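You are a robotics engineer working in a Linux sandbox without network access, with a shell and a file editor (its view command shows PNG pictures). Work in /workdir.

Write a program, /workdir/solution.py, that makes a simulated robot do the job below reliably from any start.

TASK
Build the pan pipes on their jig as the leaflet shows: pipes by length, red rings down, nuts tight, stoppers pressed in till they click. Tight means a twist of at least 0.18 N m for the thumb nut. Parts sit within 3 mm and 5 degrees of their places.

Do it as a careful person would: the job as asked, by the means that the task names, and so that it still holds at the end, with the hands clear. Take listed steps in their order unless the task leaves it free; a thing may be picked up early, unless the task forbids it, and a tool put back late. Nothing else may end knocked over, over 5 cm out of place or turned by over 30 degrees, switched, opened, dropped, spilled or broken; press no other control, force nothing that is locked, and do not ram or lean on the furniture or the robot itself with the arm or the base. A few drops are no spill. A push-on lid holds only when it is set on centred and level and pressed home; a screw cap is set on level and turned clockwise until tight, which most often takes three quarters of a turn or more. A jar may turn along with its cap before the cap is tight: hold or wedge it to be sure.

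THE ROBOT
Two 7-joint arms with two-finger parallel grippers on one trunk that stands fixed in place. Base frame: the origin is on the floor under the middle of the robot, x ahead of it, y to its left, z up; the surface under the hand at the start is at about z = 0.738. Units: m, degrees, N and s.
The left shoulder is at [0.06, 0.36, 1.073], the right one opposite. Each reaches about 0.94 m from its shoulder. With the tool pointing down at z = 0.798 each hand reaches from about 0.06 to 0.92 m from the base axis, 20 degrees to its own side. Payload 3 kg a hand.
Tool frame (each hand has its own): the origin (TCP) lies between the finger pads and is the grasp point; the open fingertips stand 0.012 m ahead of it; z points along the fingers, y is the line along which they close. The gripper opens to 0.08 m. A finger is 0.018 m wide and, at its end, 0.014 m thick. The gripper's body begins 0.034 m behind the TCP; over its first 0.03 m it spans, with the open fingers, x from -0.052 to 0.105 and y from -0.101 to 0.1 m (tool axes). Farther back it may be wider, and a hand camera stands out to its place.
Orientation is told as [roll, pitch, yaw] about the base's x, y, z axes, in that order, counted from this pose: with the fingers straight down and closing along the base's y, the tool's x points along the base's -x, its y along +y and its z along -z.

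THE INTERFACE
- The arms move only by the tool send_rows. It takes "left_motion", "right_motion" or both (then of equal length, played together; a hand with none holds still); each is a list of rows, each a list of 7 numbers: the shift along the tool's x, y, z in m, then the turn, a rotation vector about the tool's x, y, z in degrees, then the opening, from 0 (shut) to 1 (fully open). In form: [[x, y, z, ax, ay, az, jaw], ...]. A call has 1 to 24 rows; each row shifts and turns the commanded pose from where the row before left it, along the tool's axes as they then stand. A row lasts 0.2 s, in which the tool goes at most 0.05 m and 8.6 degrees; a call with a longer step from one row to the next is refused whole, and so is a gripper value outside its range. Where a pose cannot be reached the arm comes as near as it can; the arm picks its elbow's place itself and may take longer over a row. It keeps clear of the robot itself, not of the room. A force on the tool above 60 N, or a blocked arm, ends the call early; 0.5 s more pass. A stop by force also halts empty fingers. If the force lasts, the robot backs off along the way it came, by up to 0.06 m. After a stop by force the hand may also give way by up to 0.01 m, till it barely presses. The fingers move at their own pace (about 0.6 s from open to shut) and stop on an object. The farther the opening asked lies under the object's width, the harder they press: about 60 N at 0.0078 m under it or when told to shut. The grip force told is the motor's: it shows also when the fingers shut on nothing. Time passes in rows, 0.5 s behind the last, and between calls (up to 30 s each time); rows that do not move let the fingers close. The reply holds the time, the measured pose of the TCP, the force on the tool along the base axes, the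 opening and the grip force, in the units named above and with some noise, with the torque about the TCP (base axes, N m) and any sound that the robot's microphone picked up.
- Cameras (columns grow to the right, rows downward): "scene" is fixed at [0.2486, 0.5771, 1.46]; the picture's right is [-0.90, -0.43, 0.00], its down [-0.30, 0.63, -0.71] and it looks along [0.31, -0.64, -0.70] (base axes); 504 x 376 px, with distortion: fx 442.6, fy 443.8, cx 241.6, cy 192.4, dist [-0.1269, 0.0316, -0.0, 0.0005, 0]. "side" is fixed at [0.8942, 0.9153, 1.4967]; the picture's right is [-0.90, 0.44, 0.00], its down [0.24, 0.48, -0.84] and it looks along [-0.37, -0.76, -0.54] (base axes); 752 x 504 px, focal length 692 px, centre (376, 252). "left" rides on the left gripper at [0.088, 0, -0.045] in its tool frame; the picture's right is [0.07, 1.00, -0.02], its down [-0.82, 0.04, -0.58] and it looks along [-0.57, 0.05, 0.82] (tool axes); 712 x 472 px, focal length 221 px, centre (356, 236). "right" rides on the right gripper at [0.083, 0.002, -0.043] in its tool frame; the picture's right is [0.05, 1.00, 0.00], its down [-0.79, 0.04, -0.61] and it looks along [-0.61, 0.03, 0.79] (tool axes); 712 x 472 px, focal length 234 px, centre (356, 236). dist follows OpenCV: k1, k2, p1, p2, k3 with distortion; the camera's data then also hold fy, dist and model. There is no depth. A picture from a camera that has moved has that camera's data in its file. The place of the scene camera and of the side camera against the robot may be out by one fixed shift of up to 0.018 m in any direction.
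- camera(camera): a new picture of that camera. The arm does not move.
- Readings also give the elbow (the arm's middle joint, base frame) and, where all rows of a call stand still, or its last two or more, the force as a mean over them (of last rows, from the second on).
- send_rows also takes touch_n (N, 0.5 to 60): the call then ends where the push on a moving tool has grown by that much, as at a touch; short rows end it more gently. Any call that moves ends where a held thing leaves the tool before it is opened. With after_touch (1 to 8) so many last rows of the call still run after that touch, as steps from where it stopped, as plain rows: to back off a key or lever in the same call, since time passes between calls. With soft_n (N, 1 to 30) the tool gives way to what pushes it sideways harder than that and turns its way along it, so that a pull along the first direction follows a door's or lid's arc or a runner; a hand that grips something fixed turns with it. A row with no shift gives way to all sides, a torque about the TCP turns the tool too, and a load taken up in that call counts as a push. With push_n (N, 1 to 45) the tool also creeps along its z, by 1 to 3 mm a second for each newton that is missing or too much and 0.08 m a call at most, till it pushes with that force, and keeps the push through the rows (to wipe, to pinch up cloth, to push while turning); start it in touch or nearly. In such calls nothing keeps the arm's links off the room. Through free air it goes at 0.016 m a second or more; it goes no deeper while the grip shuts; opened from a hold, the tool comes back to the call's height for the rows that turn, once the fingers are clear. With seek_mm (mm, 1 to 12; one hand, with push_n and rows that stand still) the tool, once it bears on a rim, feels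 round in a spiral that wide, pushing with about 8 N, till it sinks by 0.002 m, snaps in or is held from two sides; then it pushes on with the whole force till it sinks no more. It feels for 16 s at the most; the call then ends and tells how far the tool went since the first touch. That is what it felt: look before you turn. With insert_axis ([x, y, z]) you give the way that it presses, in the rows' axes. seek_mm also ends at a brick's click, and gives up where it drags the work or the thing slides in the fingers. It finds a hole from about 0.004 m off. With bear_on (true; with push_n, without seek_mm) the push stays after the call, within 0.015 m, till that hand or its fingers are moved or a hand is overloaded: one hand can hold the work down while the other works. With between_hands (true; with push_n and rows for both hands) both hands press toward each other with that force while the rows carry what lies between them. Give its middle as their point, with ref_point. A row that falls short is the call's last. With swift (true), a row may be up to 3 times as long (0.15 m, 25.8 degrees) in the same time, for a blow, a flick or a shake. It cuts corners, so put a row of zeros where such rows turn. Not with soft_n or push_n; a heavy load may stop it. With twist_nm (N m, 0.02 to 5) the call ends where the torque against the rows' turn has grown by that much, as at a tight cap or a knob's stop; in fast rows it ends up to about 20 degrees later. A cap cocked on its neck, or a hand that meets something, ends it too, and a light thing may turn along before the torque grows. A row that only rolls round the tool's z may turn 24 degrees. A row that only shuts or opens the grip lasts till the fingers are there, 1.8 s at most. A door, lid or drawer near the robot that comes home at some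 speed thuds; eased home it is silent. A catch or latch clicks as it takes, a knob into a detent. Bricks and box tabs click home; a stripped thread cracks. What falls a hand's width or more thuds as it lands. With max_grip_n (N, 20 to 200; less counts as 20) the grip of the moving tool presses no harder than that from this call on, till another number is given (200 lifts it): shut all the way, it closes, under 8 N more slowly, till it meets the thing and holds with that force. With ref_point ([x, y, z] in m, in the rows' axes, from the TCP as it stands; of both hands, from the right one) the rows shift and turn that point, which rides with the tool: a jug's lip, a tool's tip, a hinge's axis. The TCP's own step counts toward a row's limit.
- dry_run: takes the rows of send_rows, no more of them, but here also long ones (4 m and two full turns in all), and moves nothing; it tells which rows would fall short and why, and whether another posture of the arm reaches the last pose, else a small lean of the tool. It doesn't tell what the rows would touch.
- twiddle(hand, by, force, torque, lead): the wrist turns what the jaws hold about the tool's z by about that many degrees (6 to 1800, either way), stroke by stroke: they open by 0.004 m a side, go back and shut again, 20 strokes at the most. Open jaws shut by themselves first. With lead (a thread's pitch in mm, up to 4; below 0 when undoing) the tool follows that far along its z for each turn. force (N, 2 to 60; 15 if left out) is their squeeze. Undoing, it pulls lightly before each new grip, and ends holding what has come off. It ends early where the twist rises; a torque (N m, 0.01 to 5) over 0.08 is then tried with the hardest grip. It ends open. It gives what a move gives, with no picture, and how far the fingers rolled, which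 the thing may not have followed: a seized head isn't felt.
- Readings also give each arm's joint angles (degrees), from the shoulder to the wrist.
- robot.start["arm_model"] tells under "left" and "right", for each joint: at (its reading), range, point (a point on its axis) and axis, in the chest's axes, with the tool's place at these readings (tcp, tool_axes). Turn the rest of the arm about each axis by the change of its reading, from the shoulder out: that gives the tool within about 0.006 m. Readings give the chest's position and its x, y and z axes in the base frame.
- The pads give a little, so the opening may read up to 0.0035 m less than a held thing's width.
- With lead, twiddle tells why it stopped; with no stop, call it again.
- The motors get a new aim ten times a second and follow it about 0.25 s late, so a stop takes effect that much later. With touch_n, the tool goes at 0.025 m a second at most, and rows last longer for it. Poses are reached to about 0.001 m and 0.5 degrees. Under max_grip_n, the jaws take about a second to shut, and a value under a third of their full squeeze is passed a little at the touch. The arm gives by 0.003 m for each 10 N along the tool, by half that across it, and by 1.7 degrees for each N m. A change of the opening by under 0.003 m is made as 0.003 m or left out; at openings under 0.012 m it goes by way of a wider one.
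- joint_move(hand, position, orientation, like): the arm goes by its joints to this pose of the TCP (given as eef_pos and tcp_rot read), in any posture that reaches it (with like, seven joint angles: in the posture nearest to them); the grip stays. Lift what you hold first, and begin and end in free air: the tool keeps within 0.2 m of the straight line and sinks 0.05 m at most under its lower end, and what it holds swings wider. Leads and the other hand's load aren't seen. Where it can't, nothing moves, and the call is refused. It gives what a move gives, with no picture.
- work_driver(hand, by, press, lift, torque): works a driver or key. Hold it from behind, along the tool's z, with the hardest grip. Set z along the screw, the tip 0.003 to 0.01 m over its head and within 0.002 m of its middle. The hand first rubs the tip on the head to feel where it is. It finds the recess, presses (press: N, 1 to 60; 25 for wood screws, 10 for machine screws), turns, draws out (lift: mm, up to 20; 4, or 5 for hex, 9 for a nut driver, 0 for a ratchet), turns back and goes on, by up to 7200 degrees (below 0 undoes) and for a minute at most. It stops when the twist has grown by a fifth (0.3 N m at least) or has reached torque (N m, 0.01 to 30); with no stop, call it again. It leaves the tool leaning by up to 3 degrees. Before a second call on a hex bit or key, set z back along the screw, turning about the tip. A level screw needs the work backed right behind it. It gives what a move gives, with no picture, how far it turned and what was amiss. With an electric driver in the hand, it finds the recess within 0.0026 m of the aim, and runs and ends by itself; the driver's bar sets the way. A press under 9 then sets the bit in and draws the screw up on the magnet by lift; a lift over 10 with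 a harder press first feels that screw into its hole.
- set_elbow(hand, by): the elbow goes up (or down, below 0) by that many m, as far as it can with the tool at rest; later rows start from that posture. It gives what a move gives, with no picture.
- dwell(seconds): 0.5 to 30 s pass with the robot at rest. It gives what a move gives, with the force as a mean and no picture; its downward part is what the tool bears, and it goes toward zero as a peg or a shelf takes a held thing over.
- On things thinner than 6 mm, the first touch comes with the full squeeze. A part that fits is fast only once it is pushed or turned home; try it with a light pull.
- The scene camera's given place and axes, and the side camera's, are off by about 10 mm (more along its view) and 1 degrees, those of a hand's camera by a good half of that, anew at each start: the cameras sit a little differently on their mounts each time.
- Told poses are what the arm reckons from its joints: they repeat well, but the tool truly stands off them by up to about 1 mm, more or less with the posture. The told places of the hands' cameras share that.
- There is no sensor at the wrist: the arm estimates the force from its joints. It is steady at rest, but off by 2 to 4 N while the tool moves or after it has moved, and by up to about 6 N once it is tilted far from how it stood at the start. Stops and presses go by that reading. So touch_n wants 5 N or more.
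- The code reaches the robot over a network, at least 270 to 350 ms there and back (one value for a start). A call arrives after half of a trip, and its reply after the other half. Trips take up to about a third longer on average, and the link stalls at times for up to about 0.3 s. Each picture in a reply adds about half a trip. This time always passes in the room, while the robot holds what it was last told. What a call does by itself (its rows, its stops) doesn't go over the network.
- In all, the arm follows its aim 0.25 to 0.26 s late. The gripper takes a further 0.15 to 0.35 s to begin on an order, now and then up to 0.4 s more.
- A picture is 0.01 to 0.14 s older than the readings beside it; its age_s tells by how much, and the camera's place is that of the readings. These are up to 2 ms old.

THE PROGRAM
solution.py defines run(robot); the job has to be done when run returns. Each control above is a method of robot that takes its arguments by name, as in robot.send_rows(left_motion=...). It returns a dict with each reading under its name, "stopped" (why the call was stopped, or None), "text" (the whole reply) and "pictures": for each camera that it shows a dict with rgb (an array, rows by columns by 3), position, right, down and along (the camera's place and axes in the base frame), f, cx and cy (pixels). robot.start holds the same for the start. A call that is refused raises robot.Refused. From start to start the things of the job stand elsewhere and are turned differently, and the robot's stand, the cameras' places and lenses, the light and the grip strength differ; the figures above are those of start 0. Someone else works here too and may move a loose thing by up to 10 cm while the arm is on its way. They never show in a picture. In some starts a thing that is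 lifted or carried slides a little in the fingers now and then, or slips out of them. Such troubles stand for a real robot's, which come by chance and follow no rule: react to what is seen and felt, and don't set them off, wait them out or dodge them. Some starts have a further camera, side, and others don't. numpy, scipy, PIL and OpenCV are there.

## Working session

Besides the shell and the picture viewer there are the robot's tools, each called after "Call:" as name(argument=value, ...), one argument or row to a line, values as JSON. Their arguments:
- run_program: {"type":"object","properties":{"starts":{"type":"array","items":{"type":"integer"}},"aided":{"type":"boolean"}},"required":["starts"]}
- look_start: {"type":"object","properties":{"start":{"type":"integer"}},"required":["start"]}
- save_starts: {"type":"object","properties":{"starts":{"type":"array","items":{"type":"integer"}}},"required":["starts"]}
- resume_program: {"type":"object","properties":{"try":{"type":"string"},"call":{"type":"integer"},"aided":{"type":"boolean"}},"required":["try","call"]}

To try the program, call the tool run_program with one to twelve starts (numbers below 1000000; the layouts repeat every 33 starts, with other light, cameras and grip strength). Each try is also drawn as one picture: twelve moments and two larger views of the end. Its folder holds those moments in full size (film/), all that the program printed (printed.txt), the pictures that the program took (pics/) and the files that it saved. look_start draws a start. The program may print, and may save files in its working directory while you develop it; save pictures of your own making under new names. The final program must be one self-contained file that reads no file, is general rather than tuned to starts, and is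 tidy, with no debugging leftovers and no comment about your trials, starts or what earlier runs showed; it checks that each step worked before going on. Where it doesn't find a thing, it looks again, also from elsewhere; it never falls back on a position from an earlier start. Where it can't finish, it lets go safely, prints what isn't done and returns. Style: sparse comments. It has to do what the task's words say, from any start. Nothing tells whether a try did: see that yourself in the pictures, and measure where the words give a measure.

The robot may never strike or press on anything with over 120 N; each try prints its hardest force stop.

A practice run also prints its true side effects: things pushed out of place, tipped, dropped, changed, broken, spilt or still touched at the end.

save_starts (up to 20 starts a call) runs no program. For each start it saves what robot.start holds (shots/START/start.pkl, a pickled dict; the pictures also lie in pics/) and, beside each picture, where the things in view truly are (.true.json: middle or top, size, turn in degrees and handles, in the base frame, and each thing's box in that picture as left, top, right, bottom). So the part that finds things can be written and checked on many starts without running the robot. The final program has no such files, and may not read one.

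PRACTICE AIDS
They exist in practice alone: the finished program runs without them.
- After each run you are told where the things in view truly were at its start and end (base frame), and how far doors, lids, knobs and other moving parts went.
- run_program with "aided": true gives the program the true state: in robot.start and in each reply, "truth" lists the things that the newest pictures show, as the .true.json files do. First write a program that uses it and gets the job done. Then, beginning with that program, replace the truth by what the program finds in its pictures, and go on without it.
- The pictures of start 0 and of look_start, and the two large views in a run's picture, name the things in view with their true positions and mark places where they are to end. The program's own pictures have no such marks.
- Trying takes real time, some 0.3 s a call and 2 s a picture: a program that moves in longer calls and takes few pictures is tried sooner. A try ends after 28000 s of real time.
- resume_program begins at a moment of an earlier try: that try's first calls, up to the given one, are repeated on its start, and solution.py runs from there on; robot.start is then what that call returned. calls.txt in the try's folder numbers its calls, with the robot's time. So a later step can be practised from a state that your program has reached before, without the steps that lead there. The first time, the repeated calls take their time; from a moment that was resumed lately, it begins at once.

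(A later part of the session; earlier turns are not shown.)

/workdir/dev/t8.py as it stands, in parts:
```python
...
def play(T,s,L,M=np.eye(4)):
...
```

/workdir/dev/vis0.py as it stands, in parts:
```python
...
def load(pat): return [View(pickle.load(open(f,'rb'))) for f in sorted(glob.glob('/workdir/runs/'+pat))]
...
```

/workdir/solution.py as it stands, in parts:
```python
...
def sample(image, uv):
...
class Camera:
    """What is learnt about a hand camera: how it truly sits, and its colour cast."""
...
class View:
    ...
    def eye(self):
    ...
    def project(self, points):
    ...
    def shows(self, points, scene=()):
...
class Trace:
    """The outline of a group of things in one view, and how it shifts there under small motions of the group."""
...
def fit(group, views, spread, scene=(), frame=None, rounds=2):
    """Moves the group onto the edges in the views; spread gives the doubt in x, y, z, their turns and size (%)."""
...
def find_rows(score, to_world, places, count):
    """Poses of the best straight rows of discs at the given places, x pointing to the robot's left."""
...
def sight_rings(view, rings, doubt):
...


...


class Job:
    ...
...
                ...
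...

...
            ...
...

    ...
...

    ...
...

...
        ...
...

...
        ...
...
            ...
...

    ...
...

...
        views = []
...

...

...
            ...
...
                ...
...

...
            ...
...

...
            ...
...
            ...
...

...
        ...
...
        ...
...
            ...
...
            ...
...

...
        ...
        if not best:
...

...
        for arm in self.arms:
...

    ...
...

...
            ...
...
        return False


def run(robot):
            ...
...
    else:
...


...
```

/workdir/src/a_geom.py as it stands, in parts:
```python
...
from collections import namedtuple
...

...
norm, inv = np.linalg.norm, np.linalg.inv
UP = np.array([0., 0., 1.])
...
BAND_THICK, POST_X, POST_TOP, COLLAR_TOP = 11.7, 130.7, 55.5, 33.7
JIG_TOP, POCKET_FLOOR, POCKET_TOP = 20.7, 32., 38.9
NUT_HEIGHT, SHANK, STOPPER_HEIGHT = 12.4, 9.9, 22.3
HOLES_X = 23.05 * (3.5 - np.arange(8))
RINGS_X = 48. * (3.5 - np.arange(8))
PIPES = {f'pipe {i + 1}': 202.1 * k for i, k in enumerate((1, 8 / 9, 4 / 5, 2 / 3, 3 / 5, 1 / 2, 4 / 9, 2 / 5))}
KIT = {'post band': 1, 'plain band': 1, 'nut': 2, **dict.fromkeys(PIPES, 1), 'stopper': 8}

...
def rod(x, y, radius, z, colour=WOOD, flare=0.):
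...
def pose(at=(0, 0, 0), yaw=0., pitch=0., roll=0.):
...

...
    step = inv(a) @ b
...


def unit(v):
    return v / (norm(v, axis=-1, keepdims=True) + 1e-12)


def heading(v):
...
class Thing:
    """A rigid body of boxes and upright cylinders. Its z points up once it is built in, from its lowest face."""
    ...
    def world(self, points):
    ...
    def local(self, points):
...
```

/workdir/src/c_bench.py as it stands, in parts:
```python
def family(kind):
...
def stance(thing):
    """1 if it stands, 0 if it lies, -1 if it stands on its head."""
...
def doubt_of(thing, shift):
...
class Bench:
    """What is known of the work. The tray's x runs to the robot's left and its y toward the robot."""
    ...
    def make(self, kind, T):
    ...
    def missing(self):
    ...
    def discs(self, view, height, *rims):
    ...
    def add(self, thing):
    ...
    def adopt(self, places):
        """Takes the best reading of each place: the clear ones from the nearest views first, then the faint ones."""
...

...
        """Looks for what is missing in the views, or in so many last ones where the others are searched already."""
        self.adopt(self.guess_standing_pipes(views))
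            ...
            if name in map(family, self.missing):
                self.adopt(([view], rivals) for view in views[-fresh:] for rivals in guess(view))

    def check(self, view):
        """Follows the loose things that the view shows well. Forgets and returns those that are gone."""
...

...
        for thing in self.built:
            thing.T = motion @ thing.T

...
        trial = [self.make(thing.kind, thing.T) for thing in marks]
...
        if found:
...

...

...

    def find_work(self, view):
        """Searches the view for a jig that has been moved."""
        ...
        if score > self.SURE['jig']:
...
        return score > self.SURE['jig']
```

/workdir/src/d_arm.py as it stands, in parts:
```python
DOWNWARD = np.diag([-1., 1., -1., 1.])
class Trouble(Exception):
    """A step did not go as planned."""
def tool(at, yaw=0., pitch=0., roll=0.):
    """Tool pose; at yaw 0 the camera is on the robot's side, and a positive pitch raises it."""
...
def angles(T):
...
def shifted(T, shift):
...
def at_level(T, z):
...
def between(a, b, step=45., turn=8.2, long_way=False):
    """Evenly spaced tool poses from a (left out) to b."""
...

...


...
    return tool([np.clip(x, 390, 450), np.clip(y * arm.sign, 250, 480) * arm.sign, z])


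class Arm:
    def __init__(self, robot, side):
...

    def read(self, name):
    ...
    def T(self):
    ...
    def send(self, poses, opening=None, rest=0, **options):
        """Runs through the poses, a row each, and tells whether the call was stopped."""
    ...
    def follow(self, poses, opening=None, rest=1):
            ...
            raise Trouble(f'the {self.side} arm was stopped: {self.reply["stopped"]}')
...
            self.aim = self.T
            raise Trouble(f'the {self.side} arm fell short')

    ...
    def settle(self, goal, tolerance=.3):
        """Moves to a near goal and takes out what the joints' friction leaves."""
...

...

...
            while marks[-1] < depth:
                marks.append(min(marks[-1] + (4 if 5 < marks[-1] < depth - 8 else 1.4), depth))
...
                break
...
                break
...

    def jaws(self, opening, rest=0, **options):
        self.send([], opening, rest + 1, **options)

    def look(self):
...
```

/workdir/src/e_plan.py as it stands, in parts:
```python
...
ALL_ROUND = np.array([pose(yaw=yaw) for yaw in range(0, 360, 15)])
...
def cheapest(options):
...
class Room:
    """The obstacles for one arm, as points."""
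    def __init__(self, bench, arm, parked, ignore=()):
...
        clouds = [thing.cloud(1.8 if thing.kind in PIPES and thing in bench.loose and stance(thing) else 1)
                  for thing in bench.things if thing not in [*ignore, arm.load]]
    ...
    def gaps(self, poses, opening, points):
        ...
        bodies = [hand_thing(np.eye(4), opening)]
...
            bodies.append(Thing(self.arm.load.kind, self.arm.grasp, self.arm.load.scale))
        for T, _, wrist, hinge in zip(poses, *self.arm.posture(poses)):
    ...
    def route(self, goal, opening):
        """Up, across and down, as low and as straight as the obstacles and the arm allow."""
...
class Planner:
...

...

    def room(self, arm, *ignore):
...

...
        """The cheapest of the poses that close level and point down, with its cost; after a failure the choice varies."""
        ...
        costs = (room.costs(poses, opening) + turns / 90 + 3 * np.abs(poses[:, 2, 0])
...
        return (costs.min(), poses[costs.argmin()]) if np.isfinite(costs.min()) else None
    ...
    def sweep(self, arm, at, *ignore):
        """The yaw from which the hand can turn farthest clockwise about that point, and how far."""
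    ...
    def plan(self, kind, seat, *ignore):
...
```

```bash
cd /workdir/src && cat > f_job.py <<'E'
# x, z: the place on the jig; lead: how far above it the part meets the work; short: how far above it the part may stop.
Seat = namedtuple('Seat', 'name kind x z lead short')
BAND_TOP = POCKET_FLOOR + COLLAR_TOP + BAND_THICK
BAND_SEATS = [Seat('post band', 'post band', 0, POCKET_FLOOR, POCKET_TOP - POCKET_FLOOR, 2),
              Seat('plain band', 'plain band', 0, BAND_TOP - BAND_THICK, POST_TOP - COLLAR_TOP, 2)]
NUT_SEATS = [Seat(name, 'nut', x, BAND_TOP, POCKET_FLOOR + POST_TOP - BAND_TOP, 7.5)
             for name, x in (('right nut', -POST_X), ('left nut', POST_X))]
PIPE_SEATS = [Seat(kind, kind, x, JIG_TOP, BAND_TOP - JIG_TOP, 4) for kind, x in zip(PIPES, HOLES_X)]
STOPPER_SEATS = [Seat(f'stopper of {kind}', 'stopper', x, JIG_TOP + PIPES[kind] - SHANK, SHANK, 6.5)
                 for kind, x in zip(PIPES, HOLES_X)]
GRIP_FORCE = {'band': 50, 'nut': 28, 'pipe': 28, 'stopper': 38}
PECKS = sorted(((x, y, 0) for x in range(-2, 3) for y in range(-1, 2)), key=lambda p: norm(p) + abs(p[1]) / 4)[:11]


def eye_over(point, distance, yaw=0., pitch=30.):
    """The tool pose whose camera looks at the point."""
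    return tool(point, yaw, pitch) @ pose(np.multiply([.59, 0, -.81], distance) - [85, 0, -44])


def aligned(arm, goal, target):
    """The tool pose near the goal that puts the arm's load on the target."""
    turn = heading((inv(target) @ goal @ arm.grasp)[:3, 0])
    return target @ pose(yaw=round(turn / 180) * 180 if family(arm.load.kind) == 'band' else turn) @ inv(arm.grasp)


class Job:
    def __init__(self, robot):
        self.arms = [Arm(robot, side) for side in ('right', 'left')]
        self.bench = self.planner = self.origin = self.vanished = None
        self.parts, self.clicked = {}, set()

    def find_rings(self, arm):
        for spot in ((600, -120), (600, 80), (500, -260), (700, -40), (450, 0)):
            arm.move(tool([*spot, 1110], 0, 30), rest=2)
            view = arm.look()
            for row in find_rows(*view.discs(pose([580, 0, 755]), (330, 480), (6.2, 0, -1), (12.5, 1, 1)), RINGS_X, 1):
                return Thing('rings', row @ pose(-10 * UP))
        raise Trouble('the work is nowhere to be seen')

    def tour(self, arm, rings):
        """Calibrates the arm's camera on the row of rings and returns the views that show its half of the mat."""
        views, sightings = [], []
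        for x, y, distance, yaw, pitch in ((20, 0, 260, 0, 30), (20, 0, 240, 0, -5), (20, 0, 240, 50, 5), (20, 0, 210, -50, 30),
                                           (0, 0, 220, -100, 0), (210, -80, 360, 0, 30), (330, -80, 360, 0, 30)):
            goal = eye_over(rings.world([x * arm.sign, y, 0]), distance, yaw * arm.sign, pitch)
            high = max(goal[2, 3], arm.aim[2, 3])
            arm.follow(through(arm.aim, at_level(arm.aim, high), at_level(goal, high), goal), 80, rest=3)
            views.append(arm.look())
            if len(views) == 1:
                mat = rings.world(list(itertools.product(range(-200, 201, 10), range(-50, 51, 10), [0])))
                arm.camera.gain = 128 / np.median(sample(views[0].rgb, views[0].project(mat[views[0].shows(mat)])), 0)
            if sighting := sight_rings(views[-1], rings, 7):
                sightings.append(sighting)
                error = calibrate(sightings, rings)
        arm.move(parking(rings, arm))
        if len(sightings) < 5 or error > 1:
            arm.camera = Camera()
            raise Trouble(f'the {arm.side} camera could not be calibrated')
        return [views[0], views[3], *views[-2:]]

    def locate(self):
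        for arm in self.arms:
            arm.move(at_level(arm.aim, 1110))
        self.arms[1].move(tool([420, 420, 1110]))
        rings = self.find_rings(self.arms[0])
        views = [view for arm in self.arms for view in self.tour(arm, rings)]
        fit([rings], views, (1, 1, 1, 0, 0, .3, .5))
        self.bench = Bench(rings)
        self.planner = Planner(self.bench, self.arms)
        self.follow_work(views[:2])
        self.bench.search(views)
        self.vanished = rings.middle

    def park(self, arm):
        spot = parking(self.bench.rings, arm)
        if apart(spot, arm.aim, 5, 5):
            arm.follow(self.planner.room(arm).route(spot, arm.gap))

    def travel(self, arm, goal, opening=None, ignore=()):
        self.park(self.planner.partner(arm))
        arm.follow(self.planner.room(arm, *ignore).route(goal, max(arm.gap, opening or 0)), opening, rest=2)

    def look_at(self, point, distance):
        poses = np.array([eye_over(point, distance, yaw, pitch) for yaw in (0, 40, -40) for pitch in (30, 10)])
        best = cheapest((*choice, arm) for arm in self.arms
                        if (choice := self.planner.choose(self.planner.room(arm), poses, 80, 30)))
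        if not best:
            return []
        self.travel(best[2], best[1], 80)
        return [best[2].look()]

    def survey(self, near):
        """Looks over the mat, beginning near that point, until nothing is missing."""
        spots = [(x, -90, 0) for x in (-330, -210, -70, 70, 210, 330)] + [(x, 70, 0) for x in (-280, -100, 100, 280)]
        spots = self.bench.rings.world(spots) + self.planner.whim * self.planner.random.normal(size=3) * [2, 2, 0]
        views = []
        for spot in sorted(spots, key=lambda spot: norm(spot - near)):
            if self.bench.missing:
                views += self.look_at(spot, 350)
                self.bench.search(views, 1)

    def observe(self, arm):
        view = arm.look()
        for thing in self.bench.check(view):
            self.vanished = thing.middle
        if self.vanished is not None:
            self.bench.search([view])
        return view

    def follow_work(self, views):
        if not (self.bench.follow_work(views) or self.bench.find_work(views[0]) and self.bench.follow_work(views)):
            raise Trouble('the jig is not where it was')

    def follow_load(self, arm, views):
        """Measures how the load lies in the fingers."""
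        scene, frame = set(self.bench.things) - {arm.load}, arm.T
        trials = [self.bench.make(arm.load.kind, arm.load.T) for _ in range(2)]
        scores = [fit([trial], views, spread, scene, frame, 3)
                  for trial, spread in zip(trials, ((.6, .4, .6, .3, 1, .3), (4, .4, 4, .3, 6, .3)))]
        if max(scores) < .7 * Bench.SURE[family(arm.load.kind)]:
            raise Trouble(f'the {arm.load.kind} is not held as planned')
        arm.load.T = trials[int(scores[1] > 1.1 * scores[0])].T
        arm.grasp = inv(frame) @ arm.load.T

    def pick(self, move):
        """Takes the thing, unless a closer look calls for a new plan."""
        arm, thing, bench = move.arm, move.thing, self.bench
        planned, clear, views = thing.T @ move.hold, 38 if thing.kind in PIPES else 26, []
        for lift in (115, clear):
            self.travel(arm, shifted(thing.T @ move.hold, UP * lift), move.opening, [thing])
            views.append(self.observe(arm))
            if self.vanished is not None or apart(planned, thing.T @ move.hold, 4, 12):
                return False
        fit([thing], views, np.maximum(doubt_of(thing, .7), (0, 0, .7, 0, 0, 0)), bench.things)
        grip = thing.T @ move.hold
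        arm.settle(shifted(grip, UP * (clear - 4)))
        if arm.descend(grip) > 2.5:
            raise Trouble(f'the fingers were stopped on the way to the {thing.kind}')
        arm.jaws(0, 2, max_grip_n=GRIP_FORCE[family(thing.kind)])
        if abs(arm.gap - move.width + 1) > (3 if move.rest is None else 9):
            arm.jaws(move.opening)
            raise Trouble(f'the grip missed the {thing.kind}')
        arm.load, arm.grasp = thing, pose((inv(arm.T) @ grip)[:3, 3] * [1, 0, 1]) @ inv(move.hold)
        self.origin = arm.T, thing.T
        bench.loose.remove(thing)
        bench.held.append(thing)
        arm.rise(clear)
        return True

    def let_go(self, arm, place, among):
        thing, arm.load = arm.load, None
        thing.T = place
        self.bench.held.remove(thing)
        among.append(thing)
        arm.jaws(arm.gap + 6.5, 1)
        arm.rise(32)

    def put_down(self, arm, goal, place):
        self.travel(arm, shifted(goal, UP * (32 if arm.load.kind in PIPES else 14)))
        arm.descend(goal, 2)
        self.let_go(arm, place, self.bench.loose)

    def host(self, seat):
        return [self.parts[PIPE_SEATS[STOPPER_SEATS.index(seat)]]] if seat.kind == 'stopper' else []

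    def target(self, seat):
        for pipe in self.host(seat):
            return pose(pipe.world(UP * (pipe.height - SHANK)), heading(self.bench.jig.T[:3, 0]))
        return self.bench.jig.T @ pose(np.multiply([seat.x, 0, seat.z], self.bench.scale))

    def lookout(self, arm, above):
        """A pose beside the given one from which the load does not hide its seat."""
        level = pose(yaw=angles(above)[0])[:3, :3]
        back = -70 if family(arm.load.kind) == 'band' else 0
        for side, lift in ((55, 60), (50, 100), (25, 70)):
            poses = np.array([shifted(above, level @ [back, side * sign, lift]) for sign in (1, -1)])
            best = self.planner.choose(self.planner.room(arm), poses, arm.gap)
            if best and best[0] < 15:
                return best[1]
        return shifted(above, 60 * UP)

    def sight(self, arm, goal, seat):
        """Measures the load and its seat from two places, and returns the tool pose that joins them."""
        views = []
        for first in (True, False):
            above = shifted(goal, UP * (seat.lead + 9))
            self.travel(arm, self.lookout(arm, above) if first else above, ignore=self.host(seat) * (not first))
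            views.append(arm.look())
            self.follow_load(arm, views[-1:])
            if seat.kind == 'stopper':
                self.bench.follow_pipe(*self.host(seat), views)
            else:
                self.follow_work(views)
            goal = aligned(arm, goal, self.target(seat))
        return goal

    def insert(self, arm, goal, seat):
        """Lowers the load into its seat; where it lands on the rim, tries again a little aside."""
        level = pose(yaw=angles(goal)[0])[:3, :3]
        for peck in PECKS:
            aim = shifted(goal, level @ peck * .9)
            arm.settle(shifted(aim, UP * (seat.lead + 3)))
            if arm.descend(aim, 2) < seat.short:
                return True
            arm.rise(goal[2, 3] + seat.lead + 3 - arm.aim[2, 3])
        return False

    def build_in(self, move, seat):
        arm, goal = move.arm, move.goal
        arm.snapped = False
        for _ in range(2):
            goal = self.sight(arm, goal, seat)
            if apart(goal, move.goal, np.inf, 25):
                raise Trouble(f'the {seat.kind} has turned in the fingers')
            if self.insert(arm, goal, seat):
                self.let_go(arm, self.target(seat), self.bench.built)
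                self.parts[seat] = move.thing
                if arm.snapped:
                    self.clicked.add(seat)
                return self.confirm(seat, [arm.look()])
        raise Trouble(f'the {seat.kind} does not go in')

    def confirm(self, seat, views):
        """A part that is not seen on its seat is looked for; if it turns up elsewhere, its step has failed."""
        bench, thing = self.bench, self.parts[seat]
        if not bench.is_seated(thing, views, seat.short):
            count = sum(other.kind == thing.kind for other in bench.things)
            bench.built.remove(thing)
            self.survey(thing.middle)
            if sum(other.kind == thing.kind for other in bench.things) >= count:
                raise Trouble(f'the {seat.kind} did not stay in its place')
            bench.built.append(thing)

    def mount(self, seat):
        for _ in range(10):
            if self.vanished is not None or all(thing.kind != seat.kind for thing in self.bench.loose):
                self.survey(self.bench.rings.middle if self.vanished is None else self.vanished)
                self.vanished = None
            move = self.planner.plan(seat.kind, self.target(seat), *self.host(seat))
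            if not move:
                raise Trouble(f'no {seat.kind} is within reach')
            if not self.pick(move):
                continue
            if move.rest is None:
                return self.build_in(move, seat)
            self.put_down(move.arm, move.goal, move.rest)
        raise Trouble(f'the {seat.kind} could not be taken')

    def tighten(self, seat):
        at = self.target(seat)[:3, 3] + 16.5 * UP
        arm, (yaw, stroke) = max(((arm, self.planner.sweep(arm, at)) for arm in self.arms),
                                 key=lambda pair: pair[1][1] - norm(pair[0].aim[:3, 3] - at) / 20)
        if stroke < 30:
            raise Trouble('there is no room to turn the nut')
        opening, turned = 24.6 * self.bench.scale + 7, 0
        self.travel(arm, tool(at + 35 * UP, yaw), opening)
        self.follow_work([arm.look()])
        at = self.target(seat)[:3, 3] + 16.5 * UP
        arm.settle(tool(at + 18 * UP, yaw))
        if arm.descend(tool(at, yaw)) > 3:
            raise Trouble('the fingers do not get round the nut')
        while turned < 3600:
            arm.jaws(0, max_grip_n=GRIP_FORCE['nut'])
            count = -(-stroke // (24 if turned + stroke < 1300 else 12))
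            stopped = arm.send([tool(at, yaw - stroke * (i + 1) / count) for i in range(count)], twist_nm=.2)
            gripped = arm.read('ft_torque')[2]
            arm.jaws(opening)
            turned += stroke
            if gripped - arm.read('ft_torque')[2] > .26:
                return arm.rise(35)
            back = (yaw - angles(arm.aim)[0] + 20) % 360 - 20 if stopped else stroke
            count = int(abs(back) // 23.5) + 1
            arm.follow([tool(at, yaw - back * i / count) for i in range(count, -1, -1)], rest=0)
        raise Trouble('the nut does not get tight')

    def press(self, seat):
        """Presses the stopper home with the shut fingertips."""
        if seat in self.clicked:
            return
        stopper = self.parts[seat]
        poses = shifted(self.target(seat) @ ALL_ROUND @ DOWNWARD, UP * (STOPPER_HEIGHT * self.bench.scale + 12.3))
        best = cheapest((*choice, arm) for arm in self.arms
                        if (choice := self.planner.choose(self.planner.room(arm, stopper), poses, 0, 100)))
        if not best:
            raise Trouble('the stopper is out of reach')
        _, home, arm = best
        arm.snapped = False
        self.travel(arm, shifted(home, 14 * UP), 0)
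        arm.descend(home, 2)
        for force in (15, 28, 44):
            if not arm.snapped:
                arm.send([], rest=6, push_n=force)
        arm.aim = arm.T
        arm.rise(25)
        if arm.snapped:
            self.clicked.add(seat)

    def recover(self):
        """Brings both hands clear and empty; what one still holds goes back where it came from."""
        for arm in self.arms:
            load, arm.load = arm.load, None
            arm.send([], rest=4)
            arm.aim = arm.T
            if load and arm.gap < 8:
                self.bench.held.remove(load)
                self.vanished = load.middle
            else:
                arm.load = load
            if not arm.load and arm.opening < 5 < arm.gap:
                arm.jaws(arm.gap + 7)
            if arm.aim[2, 3] < 1060:
                arm.rise(60 if arm.load else 30)
            if arm.load:
                self.put_down(arm, *self.origin)

    def withdraw(self):
        for arm in sorted(self.arms, key=lambda arm: arm.aim[2, 3]):
            self.park(arm)

    def steps(self):
        yield 'find the work', self.locate
        for seat in BAND_SEATS + NUT_SEATS + PIPE_SEATS + STOPPER_SEATS:
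            yield f'fit the {seat.name}', partial(self.mount, seat)
            if seat.kind == 'nut':
                yield f'tighten the {seat.name}', partial(self.tighten, seat)
        for seat in STOPPER_SEATS:
            yield f'press the {seat.name}', partial(self.press, seat)
        yield 'bring the hands clear', self.withdraw

    def attempt(self, name, step, errors):
        for failures in range(6):
            try:
                if self.planner:
                    self.planner.whim = 4. * max(failures - 1, 0)
                if failures:
                    self.recover()
                step()
                return True
            except errors as error:
                print(f'{name}: {error}')
        return False


def run(robot):
    job, errors = Job(robot), (Trouble, robot.Refused)
    steps = list(job.steps())
    while steps and job.attempt(*steps[0], errors):
        steps.pop(0)
    if steps:
        if job.attempt('let go', job.recover, errors) and job.planner:
            job.attempt(*steps[-1], errors)
        print('Not done:', '; '.join(name for name, _ in steps[:-1] or steps))
    else:
        print('The pan pipes are built.')
E
python3 - <<'E'
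a=open('a_geom.py').read()
a=a.replace("from functools import cached_property, lru_cache","from functools import cached_property, lru_cache, partial")
a=a.replace('''def unit(v):''','''def apart(a, b, shift, turn):
    step = inv(a) @ b
    return norm(step[:3, 3]) > shift or np.trace(step) < 2 + 2 * np.cos(np.radians(turn))


def unit(v):''')
open('a_geom.py','w').write(a)
d=open('d_arm.py').read()
d=d.replace('''class Arm:''','''def through(*poses):
    return [T for a, b in zip(poses, poses[1:]) for T in between(a, b)]


def parking(rings, arm):
    x, y, z = rings.world([400 * arm.sign, 170, 350])
    return tool([np.clip(x, 390, 450), np.clip(y * arm.sign, 250, 480) * arm.sign, z])


class Arm:''')
d=d.replace('''        miss = inv(self.aim) @ self.T
        if norm(miss[:3, 3]) > 4 or Rotation.from_matrix(miss[:3, :3]).magnitude() > np.radians(2):
''','''        if apart(self.aim, self.T, 4, 2):
''')
old=d[d.index('    def feel(self'):d.index('    def jaws(self')]
new='''    def rise(self, height):
        self.move(shifted(self.aim, UP * height), 8, rest=0)

    def descend(self, goal, beyond=0.):
        """Goes down to the goal's level, or that far beyond, unless it touches something; tells how far above it ends."""
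        for force in (6, 8):
            start = self.T[2, 3]
            depth, marks = start - goal[2, 3] + beyond, [0.]
            while marks[-1] < depth:
                marks.append(min(marks[-1] + (4 if 5 < marks[-1] < depth - 8 else 1.4), depth))
            if not self.send([shifted(self.aim, -UP * mark) for mark in marks[1:]], touch_n=force):
                break
            if self.T[2, 3] - goal[2, 3] < 2:
                break
        return self.T[2, 3] - goal[2, 3]

'''
d=d.replace(old,new)
open('d_arm.py','w').write(d)
e=open('e_plan.py').read()
old=e[e.index('    def parking(self'):e.index('    def choose(self')]
e=e.replace(old,'''    def partner(self, arm):
        return next(other for other in self.arms if other is not arm)

    def room(self, arm, *ignore):
        return Room(self.bench, arm, parking(self.bench.rings, self.partner(arm)), ignore)

''')
e=e.replace("def choose(self, room, poses, opening):","def choose(self, room, poses, opening, stride=np.inf):")
e=e.replace("                 + self.whim * self.random.random(len(poses)))","                 + norm(poses[:, :3, 3] - room.arm.aim[:3, 3], axis=1) / stride + self.whim * self.random.random(len(poses)))")
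e=e.replace("        self.bench, self.arm = bench, arm\n        clouds","        self.bench, self.arm, self.laden = bench, arm, arm.load and arm.load not in ignore\n        clouds").replace("        if self.arm.load:\n            bodies","        if self.laden:\n            bodies")
open('e_plan.py','w').write(e)
c=open('c_bench.py').read()
c=c.replace("def search(self, views):","def search(self, views, fresh=0):\n        \"\"\"Looks for what is missing in the views, or in so many last ones where the others are searched already.\"\"\"").replace("self.adopt(([view], rivals) for view in views for","self.adopt(([view], rivals) for view in views[-fresh:] for")
old=c[c.index('    def follow_work(self'):c.index('    def find_work(self')]
new='''    def move_work(self, motion):
        for thing in self.built:
            thing.T = motion @ thing.T

    def follow_work(self, views):
        """Fits the bands on the jig, or else the jig, and moves the rest of the work with them."""
        marks = self.built[1:3] or [self.jig]
        trial = [self.make(thing.kind, thing.T) for thing in marks]
        found = fit(trial, views, (1.5, 1.5, .6, 0, 0, .5), set(self.things) - set(marks)) > self.SURE['jig']
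        if found:
            self.move_work(trial[0].T @ inv(marks[0].T))
        return found

    def follow_pipe(self, pipe, views):
        """Measures where the mouth of a pipe in the jig is; the holes leave it some play."""
        mouth = Thing(pipe.kind, pipe.T, self.scale, (np.array([rod(0, 0, 8.2, (pipe.height - 25, pipe.height))]), pipe.holes))
        if fit([mouth], views, (1.2, 1.2, .5 * (len(views) > 1), 0, 0, 0), set(self.things) - {pipe}) > self.SURE['jig']:
            pipe.T = mouth.T

    def is_seated(self, thing, views, short):
        seen = self.make(thing.kind, shifted(thing.T, UP * short / 2))
        score = fit([seen], views, (1, 1, short / 2, 0, 0, 0), set(self.things) - {thing})
        return score > .75 * self.SURE[family(thing.kind)] and norm((seen.middle - thing.middle) / [4, 4, short + 2]) < 1.2

'''
c=c.replace(old,new)
c=c.replace('''            motion = best.T @ inv(self.jig.T)
            for thing in self.built:
                thing.T = motion @ thing.T
''','''            self.move_work(best.T @ inv(self.jig.T))
''')
open('c_bench.py','w').write(c)
E
cat > z_debug.py <<'E'
import pickle as _pk, time as _tm, base64 as _b64, traceback as _tb
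np.set_printoptions(precision=2, suppress=True, linewidth=200)
cv2.setNumThreads(1)
_D = dict(n=0, calls=0, job=None, t=0, t0=_tm.time(), truth={})
def _log(*a): print('%6.1f #%d' % (_D['t'], _D['calls']), *a, file=open('log.txt', 'a'))
def _p(T): return '[%.1f %.1f %.1f | %.1f %.1f %.1f]' % (*T[:3, 3], *angles(T))
def _d(a, b): s = inv(a) @ b; return np.r_[s[:3, 3], Rotation.from_matrix(s[:3, :3]).as_rotvec(degrees=True)]
def _state(j):
    b = j.bench
    if not b: return None
    return dict(rings=(b.rings.T, b.scale), built=[(t.kind, t.T) for t in b.built], loose=[(t.kind, t.T) for t in b.loose],
                held=[(t.kind, t.T) for t in b.held], cams={a.side: (a.camera.mount, a.camera.gain) for a in j.arms},
                parts={s.name: b.built.index(t) for s, t in j.parts.items() if t in b.built}, clicked=[s.name for s in j.clicked])
class _Robot:
    def __init__(s, r): s.r, s.start, s.Refused = r, r.start, r.Refused
    def __getattr__(s, name):
        def call(**k):
            R = getattr(s.r, name)(**k); _D['calls'] += 1; _D['t'] = R.get('time', _D['t'])
            if name == 'camera':
                _D['pic'] = R['pictures'][k['camera']]; _D['tr'] = R.get('truth')
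            else:
                h = 'left' if 'left_motion' in k or k.get('hand') == 'left' else 'right'; rows = k.get(h + '_motion', [])
                _log('   .', h[0], len(rows), {a: b for a, b in k.items() if 'motion' not in a} or '', np.array(R[h + '_eef_pos']) * 1000, R[h + '_tcp_rot'][::-1],
                     'F', R[h + '_ft_force'], 'Tz', R[h + '_ft_torque'][2], 'gap %.1f' % (R[h + '_finger_gap'] * 1000), R[h + '_grasp_force'],
                     (R['stopped'] or '')[11:75], R.get('heard') or '')
            return R
        return call
def _wrap(cls, name, before=None, after=None):
    f = getattr(cls, name)
    def g(s, *a, **k):
        m = before(s, *a, **k) if before else None
        r = f(s, *a, **k)
        if after: after(s, m, r, *a, **k)
        return r
    setattr(cls, name, g)
def _look(arm, m, v):
    P = dict(_D['pic']); P['rgb'] = cv2.imencode('.png', v.rgb)[1]
    _pk.dump(dict(pic=P, side=arm.side, T=arm.T, gap=arm.gap, state=_state(_D['job']), truth=_D['tr'], call=_D['calls']), open('v%03d.pkl' % _D['n'], 'wb'))
    v.n = _D['n']; _log('  look v%03d' % _D['n'], arm.side, _tb.extract_stack()[-3].name); _D['n'] += 1
_wrap(Arm, 'look', None, _look)
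def _true(t):
    L = _D.get('tr') or []; L = L['things'] if isinstance(L, dict) else L
    e = sorted((t.middle - np.array(x['centre']) * 1000 for x in L if 'centre' in x), key=norm)
    return 'err %s' % e[0] if e and norm(e[0]) < 12 else ''
_wrap(Planner, 'plan', lambda s, *a: _tm.time(), lambda s, t, m, *a: _log(' PLAN %.0fs' % (_tm.time() - t), m and (m.arm.side, m.thing.kind, stance(m.thing), 'cost %.0f' % m.cost, 'at', s.bench.rings.local(m.thing.middle).round().tolist(), _p(m.thing.T @ m.hold), 'open %.1f' % m.opening, 'build' if m.rest is None else 'rest', _p(m.goal))))
_wrap(Job, 'follow_load', lambda s, arm, v: arm.grasp, lambda s, g, r, arm, v: _log('  load moved', _d(inv(arm.grasp), inv(g)), 'tip', (arm.grasp - g)[:3, 3], 'score %.2f' % Trace([arm.load], v[-1], s.bench.things).score(), _true(arm.load)))
_wrap(Bench, 'follow_work', lambda s, v: s.jig.T, lambda s, T, r, v: _log('  work moved', r, _d(T, s.jig.T), ['%.2f' % Trace(s.built[1:3] or [s.jig], w, s.things).score() for w in v], _true(s.built[:3][-1])))
_wrap(Bench, 'follow_pipe', lambda s, p, v: p.T, lambda s, T, r, p, v: _log('  pipe moved', _d(T, p.T)[:3], ['%.2f' % Trace([p], w, s.things).score() for w in v]))
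_wrap(Bench, 'check', None, lambda s, m, r, v: r and _log('  GONE', [(t.kind, s.rings.local(t.middle).round().tolist()) for t in r]))
_wrap(Bench, 'search', lambda s, *a: list(s.loose), lambda s, m, r, *a: _log('  search', [(t.kind, stance(t), s.rings.local(t.middle).round().tolist()) for t in s.loose if t not in m], 'missing', s.missing))
_wrap(Bench, 'is_seated', None, lambda s, m, r, t, v, sh: _log('  seated' if r else '  NOT SEATED', t.kind, _true(t)))
_wrap(Arm, 'descend', None, lambda s, m, r, g, *a: _log('  descend left %.1f' % r, 'off', (s.T - g)[:2, 3]))
_wrap(Job, 'pick', lambda s, mv: mv.thing.T, lambda s, T, r, mv: _log('  picked', r, r and _d(T, s.origin[1]), 'gap %.1f of %.1f' % (mv.arm.gap, mv.width)))
_wrap(Job, 'tour', None, lambda s, m, r, arm, rings: _log('  mount', _d(np.eye(4), arm.camera.mount), 'rings', rings.T[:3, 3], '%.2f' % heading(rings.T[:3, 0]), '%.4f' % rings.scale))
_cal = calibrate
def calibrate(*a):
    r = _cal(*a); _log('  rms %.2f' % r, len(a[0])); return r
_attempt = Job.attempt
def _att(s, name, step, errors):
    _log('STEP', name, 'real %.0fs' % (_tm.time() - _D['t0']))
    _pk.dump((name, _state(s)), open('s%04d.pkl' % _D['calls'], 'wb'))
    def g():
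        try: return step()
        except Exception as e:
            _log('TROUBLE', repr(e), '' if isinstance(e, Trouble) else _tb.format_exc()); _D['bad'] = _D.get('bad', 0) + 1
            if _D['bad'] > _MAXBAD: raise RuntimeError('too many troubles')
            raise
    return _attempt(s, name, g, errors)
Job.attempt = _att
_steps = Job.steps
def _st(s):
    _D['job'] = s; L = list(_steps(s))
    if _RESUME:
        _D['calls'], (name, S) = _pk.loads(_b64.b64decode(_RESUME))
        b = s.bench = Bench(Thing('rings', *S['rings'])); s.planner = Planner(b, s.arms)
        b.built, b.loose = ([b.make(*x) for x in S[k]] for k in ('built', 'loose')); b.jig = b.built[0]
        for a in s.arms: a.camera.mount, a.camera.gain = S['cams'][a.side]
        seats = {x.name: x for x in BAND_SEATS + NUT_SEATS + PIPE_SEATS + STOPPER_SEATS}
        s.parts = {seats[k]: b.built[i] for k, i in S['parts'].items()}; s.clicked = {seats[k] for k in S['clicked']}
        L = L[[n for n, _ in L].index(name):]
    return L[:[n for n, _ in L].index(_STOP)] + L[-1:] if _STOP else L
Job.steps = _st
_run = run
def run(robot):
    _run(_Robot(robot)); _log('END real %.0fs' % (_tm.time() - _D['t0']))
E
sed -i "s/Move = namedtuple('Move', 'cost arm thing hold opening goal rest')/Move = namedtuple('Move', 'cost arm thing hold width opening goal rest')/; s/move = Move(cost, arm, thing, inv(thing.T) @ pick\[1\], pick\[2\], goal\[1\], None if building else target)/move = Move(cost, arm, thing, inv(thing.T) @ pick[1], style.width, pick[2], goal[1],\n                                None if building else target)/" e_plan.py
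cat > ../dev/build.py <<'E'
# usage: build.py [final] [resume=TRY:CALL] [stop="step name"] [bad=N]
import sys,glob,pickle,base64
o=dict(a.split('=',1) if '=' in a else (a,1) for a in sys.argv[1:])
src='\n\n'.join(open(f).read() for f in sorted(glob.glob('/workdir/src/[a-y]_*.py')))
if 'final' not in o:
    r=''
    if 'resume' in o:
        t,c=o['resume'].split(':'); r=base64.b64encode(pickle.dumps((int(c),pickle.load(open(f'/workdir/runs/{t}/s{int(c):04d}.pkl','rb'))))).decode()
    src+=f"\n\n_RESUME={r!r}\n_STOP={o.get('stop')!r}\n_MAXBAD={int(o.get('bad',25))}\n"+open('/workdir/src/z_debug.py').read()
compile(src,'s','exec'); open('/workdir/solution.py','w').write(src); print(len(src.splitlines()),'lines')
E
cd ../dev && python3 build.py stop="fit the pipe 1" bad=3 && python3 -m pyflakes ../solution.py 2>&1 | head
```

```text
1445 lines
python3.13: No module named pyflakes
```

Call:
run_program(
  starts=[0,1,8,14],
  aided=true,
)

```text
start 0: the program crashed; ended at 324 s after 148 calls; force stops 0; side effects: pp upper is still touched; picture: runs/009_start0/film.png
truly, at the start (base frame, m): post band middle [0.452, 0.16, 0.783], turned 83.0 degrees; plain band middle [0.407, -0.149, 0.761], turned 86.0 degrees; cane pipe middle [0.69, 0.218, 0.846], turned -179.0 degrees; cane pipe middle [0.613, 0.229, 0.835], turned 91.0 degrees; cane pipe middle [0.605, -0.264, 0.827], turned -84.0 degrees; cane pipe middle [0.528, -0.355, 0.814], turned -63.0 degrees; cane pipe middle [0.631, -0.323, 0.807], turned 33.0 degrees; cane pipe middle [0.552, -0.254, 0.797], turned -51.0 degrees; cane pipe middle [0.685, 0.29, 0.792], turned 55.0 degrees; cane pipe middle [0.587, 0.266, 0.787], turned 37.0 degrees; thumb nut middle [0.527, 0.287,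 0.754], turned 36.0 degrees; thumb nut middle [0.46, -0.266, 0.754], turned 145.0 degrees; pipe stopper middle [0.494, 0.166, 0.756], turned 89.0 degrees; pipe stopper middle [0.519, 0.104, 0.759], turned 110.0 degrees; pipe stopper middle [0.484, 0.051, 0.756], turned -161.0 degrees; pipe stopper middle [0.529, -0.008, 0.756], turned 90.0 degrees
truly, at the end (base frame, m): post band middle [0.604, -0.024, 0.807], turned 83.0 degrees; plain band middle [0.601, -0.047, 0.849], turned 83.0 degrees; cane pipe middle [0.69, 0.218, 0.846], turned -179.0 degrees; cane pipe middle [0.613, 0.229, 0.835], turned 91.0 degrees; cane pipe middle [0.605, -0.264, 0.827], turned -84.0 degrees; cane pipe middle [0.528, -0.355, 0.814], turned -63.0 degrees; cane pipe middle [0.631, -0.323, 0.807], turned 33.0 degrees; cane pipe middle [0.552, -0.254, 0.797], turned -51.0 degrees; cane pipe middle [0.685, 0.29, 0.792], turned 55.0 degrees; cane pipe middle [0.587, 0.266, 0.787], turned 37.0 degrees; thumb nut middle [0.527, 0.287, 0.754], turned 36.0 degrees; thumb nut middle [0.46, -0.266, 0.754], turned 145.0 degrees; pipe stopper middle [0.494, 0.166, 0.756], turned 89.0 degrees; pipe stopper middle [0.519, 0.104, 0.759], turned 110.0 degrees; pipe stopper middle [0.484, 0.051, 0.756], turned -161.0 degrees; pipe stopper middle [0.529, -0.008, 0.756], turned 90.0 degrees
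fit the plain band: the jig is not where it was
fit the plain band: the jig is not where it was
fit the plain band: the jig is not where it was
Traceback (most recent call last):
  File "solution.py", line 1423, in g
    try: return step()
                ~~~~^^
  File "solution.py", line 1246, in mount
    return self.build_in(move, seat)
           ~~~~~~~~~~~~~^^^^^^^^^^^^
  File "solution.py", line 1213, in build_in
    goal = self.sight(arm, goal, seat)
  File "solution.py", line 1194, in sight
    self.follow_work(views)
    ~~~~~~~~~~~~~~~~^^^^^^^
  File "solution.py", line 1113, in follow_work
    raise Trouble('the jig is not where it was')
<run_path>.Trouble: the jig is not where it was

During handling of the above exception, another exception occurred:

Traceback (most recent call last):
  File "solution.py", line 1445, in run
    _run(_Robot(robot)); _log('END real %.0fs' % (_tm.time() - _D['t0']))
    ~~~~^^^^^^^^^^^^^^^
  File "solution.py", line 1348, in run
    while steps and job.attempt(*steps[0], errors):
                    ~~~~~~~~~~~^^^^^^^^^^^^^^^^^^^
  File "solution.py", line 1428, in _att
    return _attempt(s, name, g, errors)
  File "solution.py", line 1338, in attempt
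    step()
    ~~~~^^
  File "solution.py", line 1426, in g
    if _D['bad'] > _MAXBAD: raise RuntimeError('too many troubles')
                            ^^^^^^^^^^^^^^^^^^^^^^^^^^^^^^^^^^^^^^^
RuntimeError: too many troubles

start 1: the program crashed; ended at 47 s after 30 calls; force stops 0; side effects: none; picture: runs/009_start1/film.png
truly, at the start (base frame, m): post band middle [0.526, 0.188, 0.774], turned 92.0 degrees; plain band middle [0.546, -0.163, 0.748], turned 102.0 degrees; cane pipe middle [0.737, -0.283, 0.839], turned 17.0 degrees; cane pipe middle [0.788, -0.311, 0.828], turned 167.0 degrees; cane pipe middle [0.659, 0.259, 0.819], turned -15.0 degrees; cane pipe middle [0.723, 0.358, 0.805], turned -83.0 degrees; cane pipe middle [0.753, 0.283, 0.799], turned 12.0 degrees; cane pipe middle [0.725, -0.222, 0.789], turned 35.0 degrees; cane pipe middle [0.787, -0.228, 0.783], turned -146.0 degrees; cane pipe middle [0.662, 0.31, 0.778], turned -6.0 degrees; thumb nut middle [0.587, 0.245, 0.744], turned -174.0 degrees; thumb nut middle [0.615, -0.264, 0.744], turned -110.0 degrees; pipe stopper middle [0.588, 0.193, 0.746], turned 0.0 degrees; pipe stopper middle [0.583, 0.155, 0.746], turned -88.0 degrees; pipe stopper middle [0.647, 0.056, 0.746], turned -20.0 degrees; pipe stopper middle [0.593, 0.001, 0.746], turned 78.0 degrees
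truly, at the end (base frame, m): post band middle [0.526, 0.188, 0.774], turned 92.0 degrees; plain band middle [0.546, -0.163, 0.748], turned 102.0 degrees; cane pipe middle [0.737, -0.283, 0.839], turned 17.0 degrees; cane pipe middle [0.788, -0.311, 0.828], turned 167.0 degrees; cane pipe middle [0.659, 0.259, 0.819], turned -15.0 degrees; cane pipe middle [0.723, 0.358, 0.805], turned -83.0 degrees; cane pipe middle [0.753, 0.283, 0.799], turned 12.0 degrees; cane pipe middle [0.725, -0.222, 0.789], turned 35.0 degrees; cane pipe middle [0.787, -0.228, 0.783], turned -146.0 degrees; cane pipe middle [0.662, 0.31, 0.778], turned -6.0 degrees; thumb nut middle [0.587, 0.245, 0.744], turned -174.0 degrees; thumb nut middle [0.615, -0.264, 0.744], turned -110.0 degrees; pipe stopper middle [0.588, 0.193, 0.746], turned 0.0 degrees; pipe stopper middle [0.583, 0.155, 0.746], turned -88.0 degrees; pipe stopper middle [0.647, 0.056, 0.746], turned -20.0 degrees; pipe stopper middle [0.593, 0.001, 0.746], turned 78.0 degrees
find the work: the right arm fell short
find the work: the right arm fell short
find the work: the right arm fell short
Traceback (most recent call last):
  File "solution.py", line 1423, in g
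    try: return step()
                ~~~~^^
  File "solution.py", line 1067, in locate
    views = [view for arm in self.arms for view in self.tour(arm, rings)]
                                                   ~~~~~~~~~^^^^^^^^^^^^
  File "solution.py", line 1392, in g
    r = f(s, *a, **k)
  File "solution.py", line 1048, in tour
    arm.follow(through(arm.aim, at_level(arm.aim, high), at_level(goal, high), goal), 80, rest=3)
    ~~~~~~~~~~^^^^^^^^^^^^^^^^^^^^^^^^^^^^^^^^^^^^^^^^^^^^^^^^^^^^^^^^^^^^^^^^^^^^^^^^^^^^^^^^^^^
  File "solution.py", line 743, in follow
    raise Trouble(f'the {self.side} arm fell short')
<run_path>.Trouble: the right arm fell short

During handling of the above exception, another exception occurred:

Traceback (most recent call last):
  File "solution.py", line 1445, in run
    _run(_Robot(robot)); _log('END real %.0fs' % (_tm.time() - _D['t0']))
    ~~~~^^^^^^^^^^^^^^^
  File "solution.py", line 1348, in run
    while steps and job.attempt(*steps[0], errors):
                    ~~~~~~~~~~~^^^^^^^^^^^^^^^^^^^
  File "solution.py", line 1428, in _att
    return _attempt(s, name, g, errors)
  File "solution.py", line 1338, in attempt
    step()
    ~~~~^^
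  File "solution.py", line 1426, in g
    if _D['bad'] > _MAXBAD: raise RuntimeError('too many troubles')
                            ^^^^^^^^^^^^^^^^^^^^^^^^^^^^^^^^^^^^^^^
RuntimeError: too many troubles

start 8: the program crashed; ended at 283 s after 122 calls; force stops 0; side effects: pp lower is still touched; picture: runs/009_start8/film.png
truly, at the start (base frame, m): post band middle [0.439, 0.058, 0.776], turned -95.0 degrees; plain band middle [0.407, -0.29, 0.753], turned -95.0 degrees; cane pipe middle [0.662, 0.1, 0.843], turned 56.0 degrees; cane pipe middle [0.647, -0.453, 0.832], turned -96.0 degrees; cane pipe middle [0.652, 0.197, 0.822], turned 95.0 degrees; cane pipe middle [0.564, -0.439, 0.808], turned -28.0 degrees; cane pipe middle [0.612, -0.395, 0.801], turned 65.0 degrees; cane pipe middle [0.604, 0.118, 0.791], turned -144.0 degrees; cane pipe middle [0.586, 0.209, 0.785], turned -115.0 degrees; cane pipe middle [0.541, -0.38, 0.781], turned 47.0 degrees; thumb nut middle [0.553, 0.065, 0.745], turned -62.0 degrees; thumb nut middle [0.522, -0.409, 0.745], turned -29.0 degrees; pipe stopper middle [0.516, 0.051, 0.751], turned 23.0 degrees; pipe stopper middle [0.537, -0.013, 0.747], turned 157.0 degrees; pipe stopper middle [0.497, -0.029, 0.747], turned 104.0 degrees; pipe stopper middle [0.507, -0.077, 0.75], turned -14.0 degrees
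truly, at the end (base frame, m): post band middle [0.606, -0.133, 0.819], turned -96.0 degrees; plain band middle [0.407, -0.29, 0.753], turned -95.0 degrees; cane pipe middle [0.662, 0.1, 0.843], turned 56.0 degrees; cane pipe middle [0.647, -0.453, 0.832], turned -96.0 degrees; cane pipe middle [0.652, 0.197, 0.822], turned 95.0 degrees; cane pipe middle [0.564, -0.439, 0.808], turned -28.0 degrees; cane pipe middle [0.612, -0.395, 0.801], turned 65.0 degrees; cane pipe middle [0.604, 0.118, 0.791], turned -144.0 degrees; cane pipe middle [0.586, 0.209, 0.785], turned -115.0 degrees; cane pipe middle [0.541, -0.38, 0.781], turned 47.0 degrees; thumb nut middle [0.553, 0.065, 0.745], turned -62.0 degrees; thumb nut middle [0.522, -0.409, 0.745], turned -29.0 degrees; pipe stopper middle [0.516, 0.051, 0.751], turned 23.0 degrees; pipe stopper middle [0.537, -0.013, 0.747], turned 157.0 degrees; pipe stopper middle [0.497, -0.029, 0.747], turned 104.0 degrees; pipe stopper middle [0.507, -0.077, 0.75], turned -14.0 degrees
fit the post band: the jig is not where it was
fit the post band: the jig is not where it was
fit the post band: the jig is not where it was
Traceback (most recent call last):
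  File "solution.py", line 1423, in g
    try: return step()
                ~~~~^^
  File "solution.py", line 1246, in mount
    return self.build_in(move, seat)
           ~~~~~~~~~~~~~^^^^^^^^^^^^
  File "solution.py", line 1213, in build_in
    goal = self.sight(arm, goal, seat)
  File "solution.py", line 1194, in sight
    self.follow_work(views)
    ~~~~~~~~~~~~~~~~^^^^^^^
  File "solution.py", line 1113, in follow_work
    raise Trouble('the jig is not where it was')
<run_path>.Trouble: the jig is not where it was

During handling of the above exception, another exception occurred:

Traceback (most recent call last):
  File "solution.py", line 1445, in run
    _run(_Robot(robot)); _log('END real %.0fs' % (_tm.time() - _D['t0']))
    ~~~~^^^^^^^^^^^^^^^
  File "solution.py", line 1348, in run
    while steps and job.attempt(*steps[0], errors):
                    ~~~~~~~~~~~^^^^^^^^^^^^^^^^^^^
  File "solution.py", line 1428, in _att
    return _attempt(s, name, g, errors)
  File "solution.py", line 1338, in attempt
    step()
    ~~~~^^
  File "solution.py", line 1426, in g
    if _D['bad'] > _MAXBAD: raise RuntimeError('too many troubles')
                            ^^^^^^^^^^^^^^^^^^^^^^^^^^^^^^^^^^^^^^^
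RuntimeError: too many troubles

start 14: the program crashed; ended at 289 s after 144 calls; force stops 0; side effects: pp upper is still touched; picture: runs/009_start14/film.png
truly, at the start (base frame, m): post band middle [0.532, 0.143, 0.787], turned -95.0 degrees; plain band middle [0.504, -0.183, 0.765], turned -95.0 degrees; cane pipe middle [0.663, 0.259, 0.85], turned 53.0 degrees; cane pipe middle [0.77, 0.21, 0.839], turned -82.0 degrees; cane pipe middle [0.733, 0.278, 0.831], turned -30.0 degrees; cane pipe middle [0.683, -0.358, 0.818], turned -18.0 degrees; cane pipe middle [0.653, -0.282, 0.811], turned -143.0 degrees; cane pipe middle [0.725, -0.294, 0.801], turned -74.0 degrees; cane pipe middle [0.671, 0.211, 0.796], turned 145.0 degrees; cane pipe middle [0.615, -0.356, 0.791], turned 56.0 degrees; thumb nut middle [0.622, 0.242, 0.758], turned -4.0 degrees; thumb nut middle [0.605, -0.315, 0.758], turned -22.0 degrees; pipe stopper middle [0.584, 0.154, 0.76], turned 122.0 degrees; pipe stopper middle [0.586, 0.103, 0.763], turned -66.0 degrees; pipe stopper middle [0.597, 0.044, 0.763], turned -107.0 degrees; pipe stopper middle [0.575, 0.014, 0.76], turned -118.0 degrees
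truly, at the end (base frame, m): post band middle [0.691, -0.035, 0.811], turned -95.0 degrees; plain band middle [0.691, -0.035, 0.854], turned -95.0 degrees; cane pipe middle [0.663, 0.259, 0.85], turned 53.0 degrees; cane pipe middle [0.77, 0.21, 0.839], turned -82.0 degrees; cane pipe middle [0.733, 0.278, 0.831], turned -30.0 degrees; cane pipe middle [0.683, -0.358, 0.818], turned -18.0 degrees; cane pipe middle [0.653, -0.282, 0.811], turned -143.0 degrees; cane pipe middle [0.725, -0.294, 0.801], turned -74.0 degrees; cane pipe middle [0.671, 0.211, 0.796], turned 145.0 degrees; cane pipe middle [0.615, -0.356, 0.791], turned 56.0 degrees; thumb nut middle [0.622, 0.242, 0.758], turned -4.0 degrees; thumb nut middle [0.605, -0.315, 0.758], turned -22.0 degrees; pipe stopper middle [0.584, 0.154, 0.76], turned 122.0 degrees; pipe stopper middle [0.586, 0.103, 0.763], turned -66.0 degrees; pipe stopper middle [0.597, 0.044, 0.763], turned -107.0 degrees; pipe stopper middle [0.575, 0.014, 0.76], turned -118.0 degrees
fit the plain band: the jig is not where it was
fit the plain band: the jig is not where it was
fit the plain band: the jig is not where it was
Traceback (most recent call last):
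  File "solution.py", line 1423, in g
    try: return step()
                ~~~~^^
  File "solution.py", line 1246, in mount
    return self.build_in(move, seat)
           ~~~~~~~~~~~~~^^^^^^^^^^^^
  File "solution.py", line 1213, in build_in
    goal = self.sight(arm, goal, seat)
  File "solution.py", line 1194, in sight
    self.follow_work(views)
    ~~~~~~~~~~~~~~~~^^^^^^^
  File "solution.py", line 1113, in follow_work
    raise Trouble('the jig is not where it was')
<run_path>.Trouble: the jig is not where it was

During handling of the above exception, another exception occurred:

Traceback (most recent call last):
  File "solution.py", line 1445, in run
    _run(_Robot(robot)); _log('END real %.0fs' % (_tm.time() - _D['t0']))
    ~~~~^^^^^^^^^^^^^^^
  File "solution.py", line 1348, in run
    while steps and job.attempt(*steps[0], errors):
                    ~~~~~~~~~~~^^^^^^^^^^^^^^^^^^^
  File "solution.py", line 1428, in _att
    return _attempt(s, name, g, errors)
  File "solution.py", line 1338, in attempt
    step()
    ~~~~^^
  File "solution.py", line 1426, in g
    if _D['bad'] > _MAXBAD: raise RuntimeError('too many troubles')
                            ^^^^^^^^^^^^^^^^^^^^^^^^^^^^^^^^^^^^^^^
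RuntimeError: too many troubles
```

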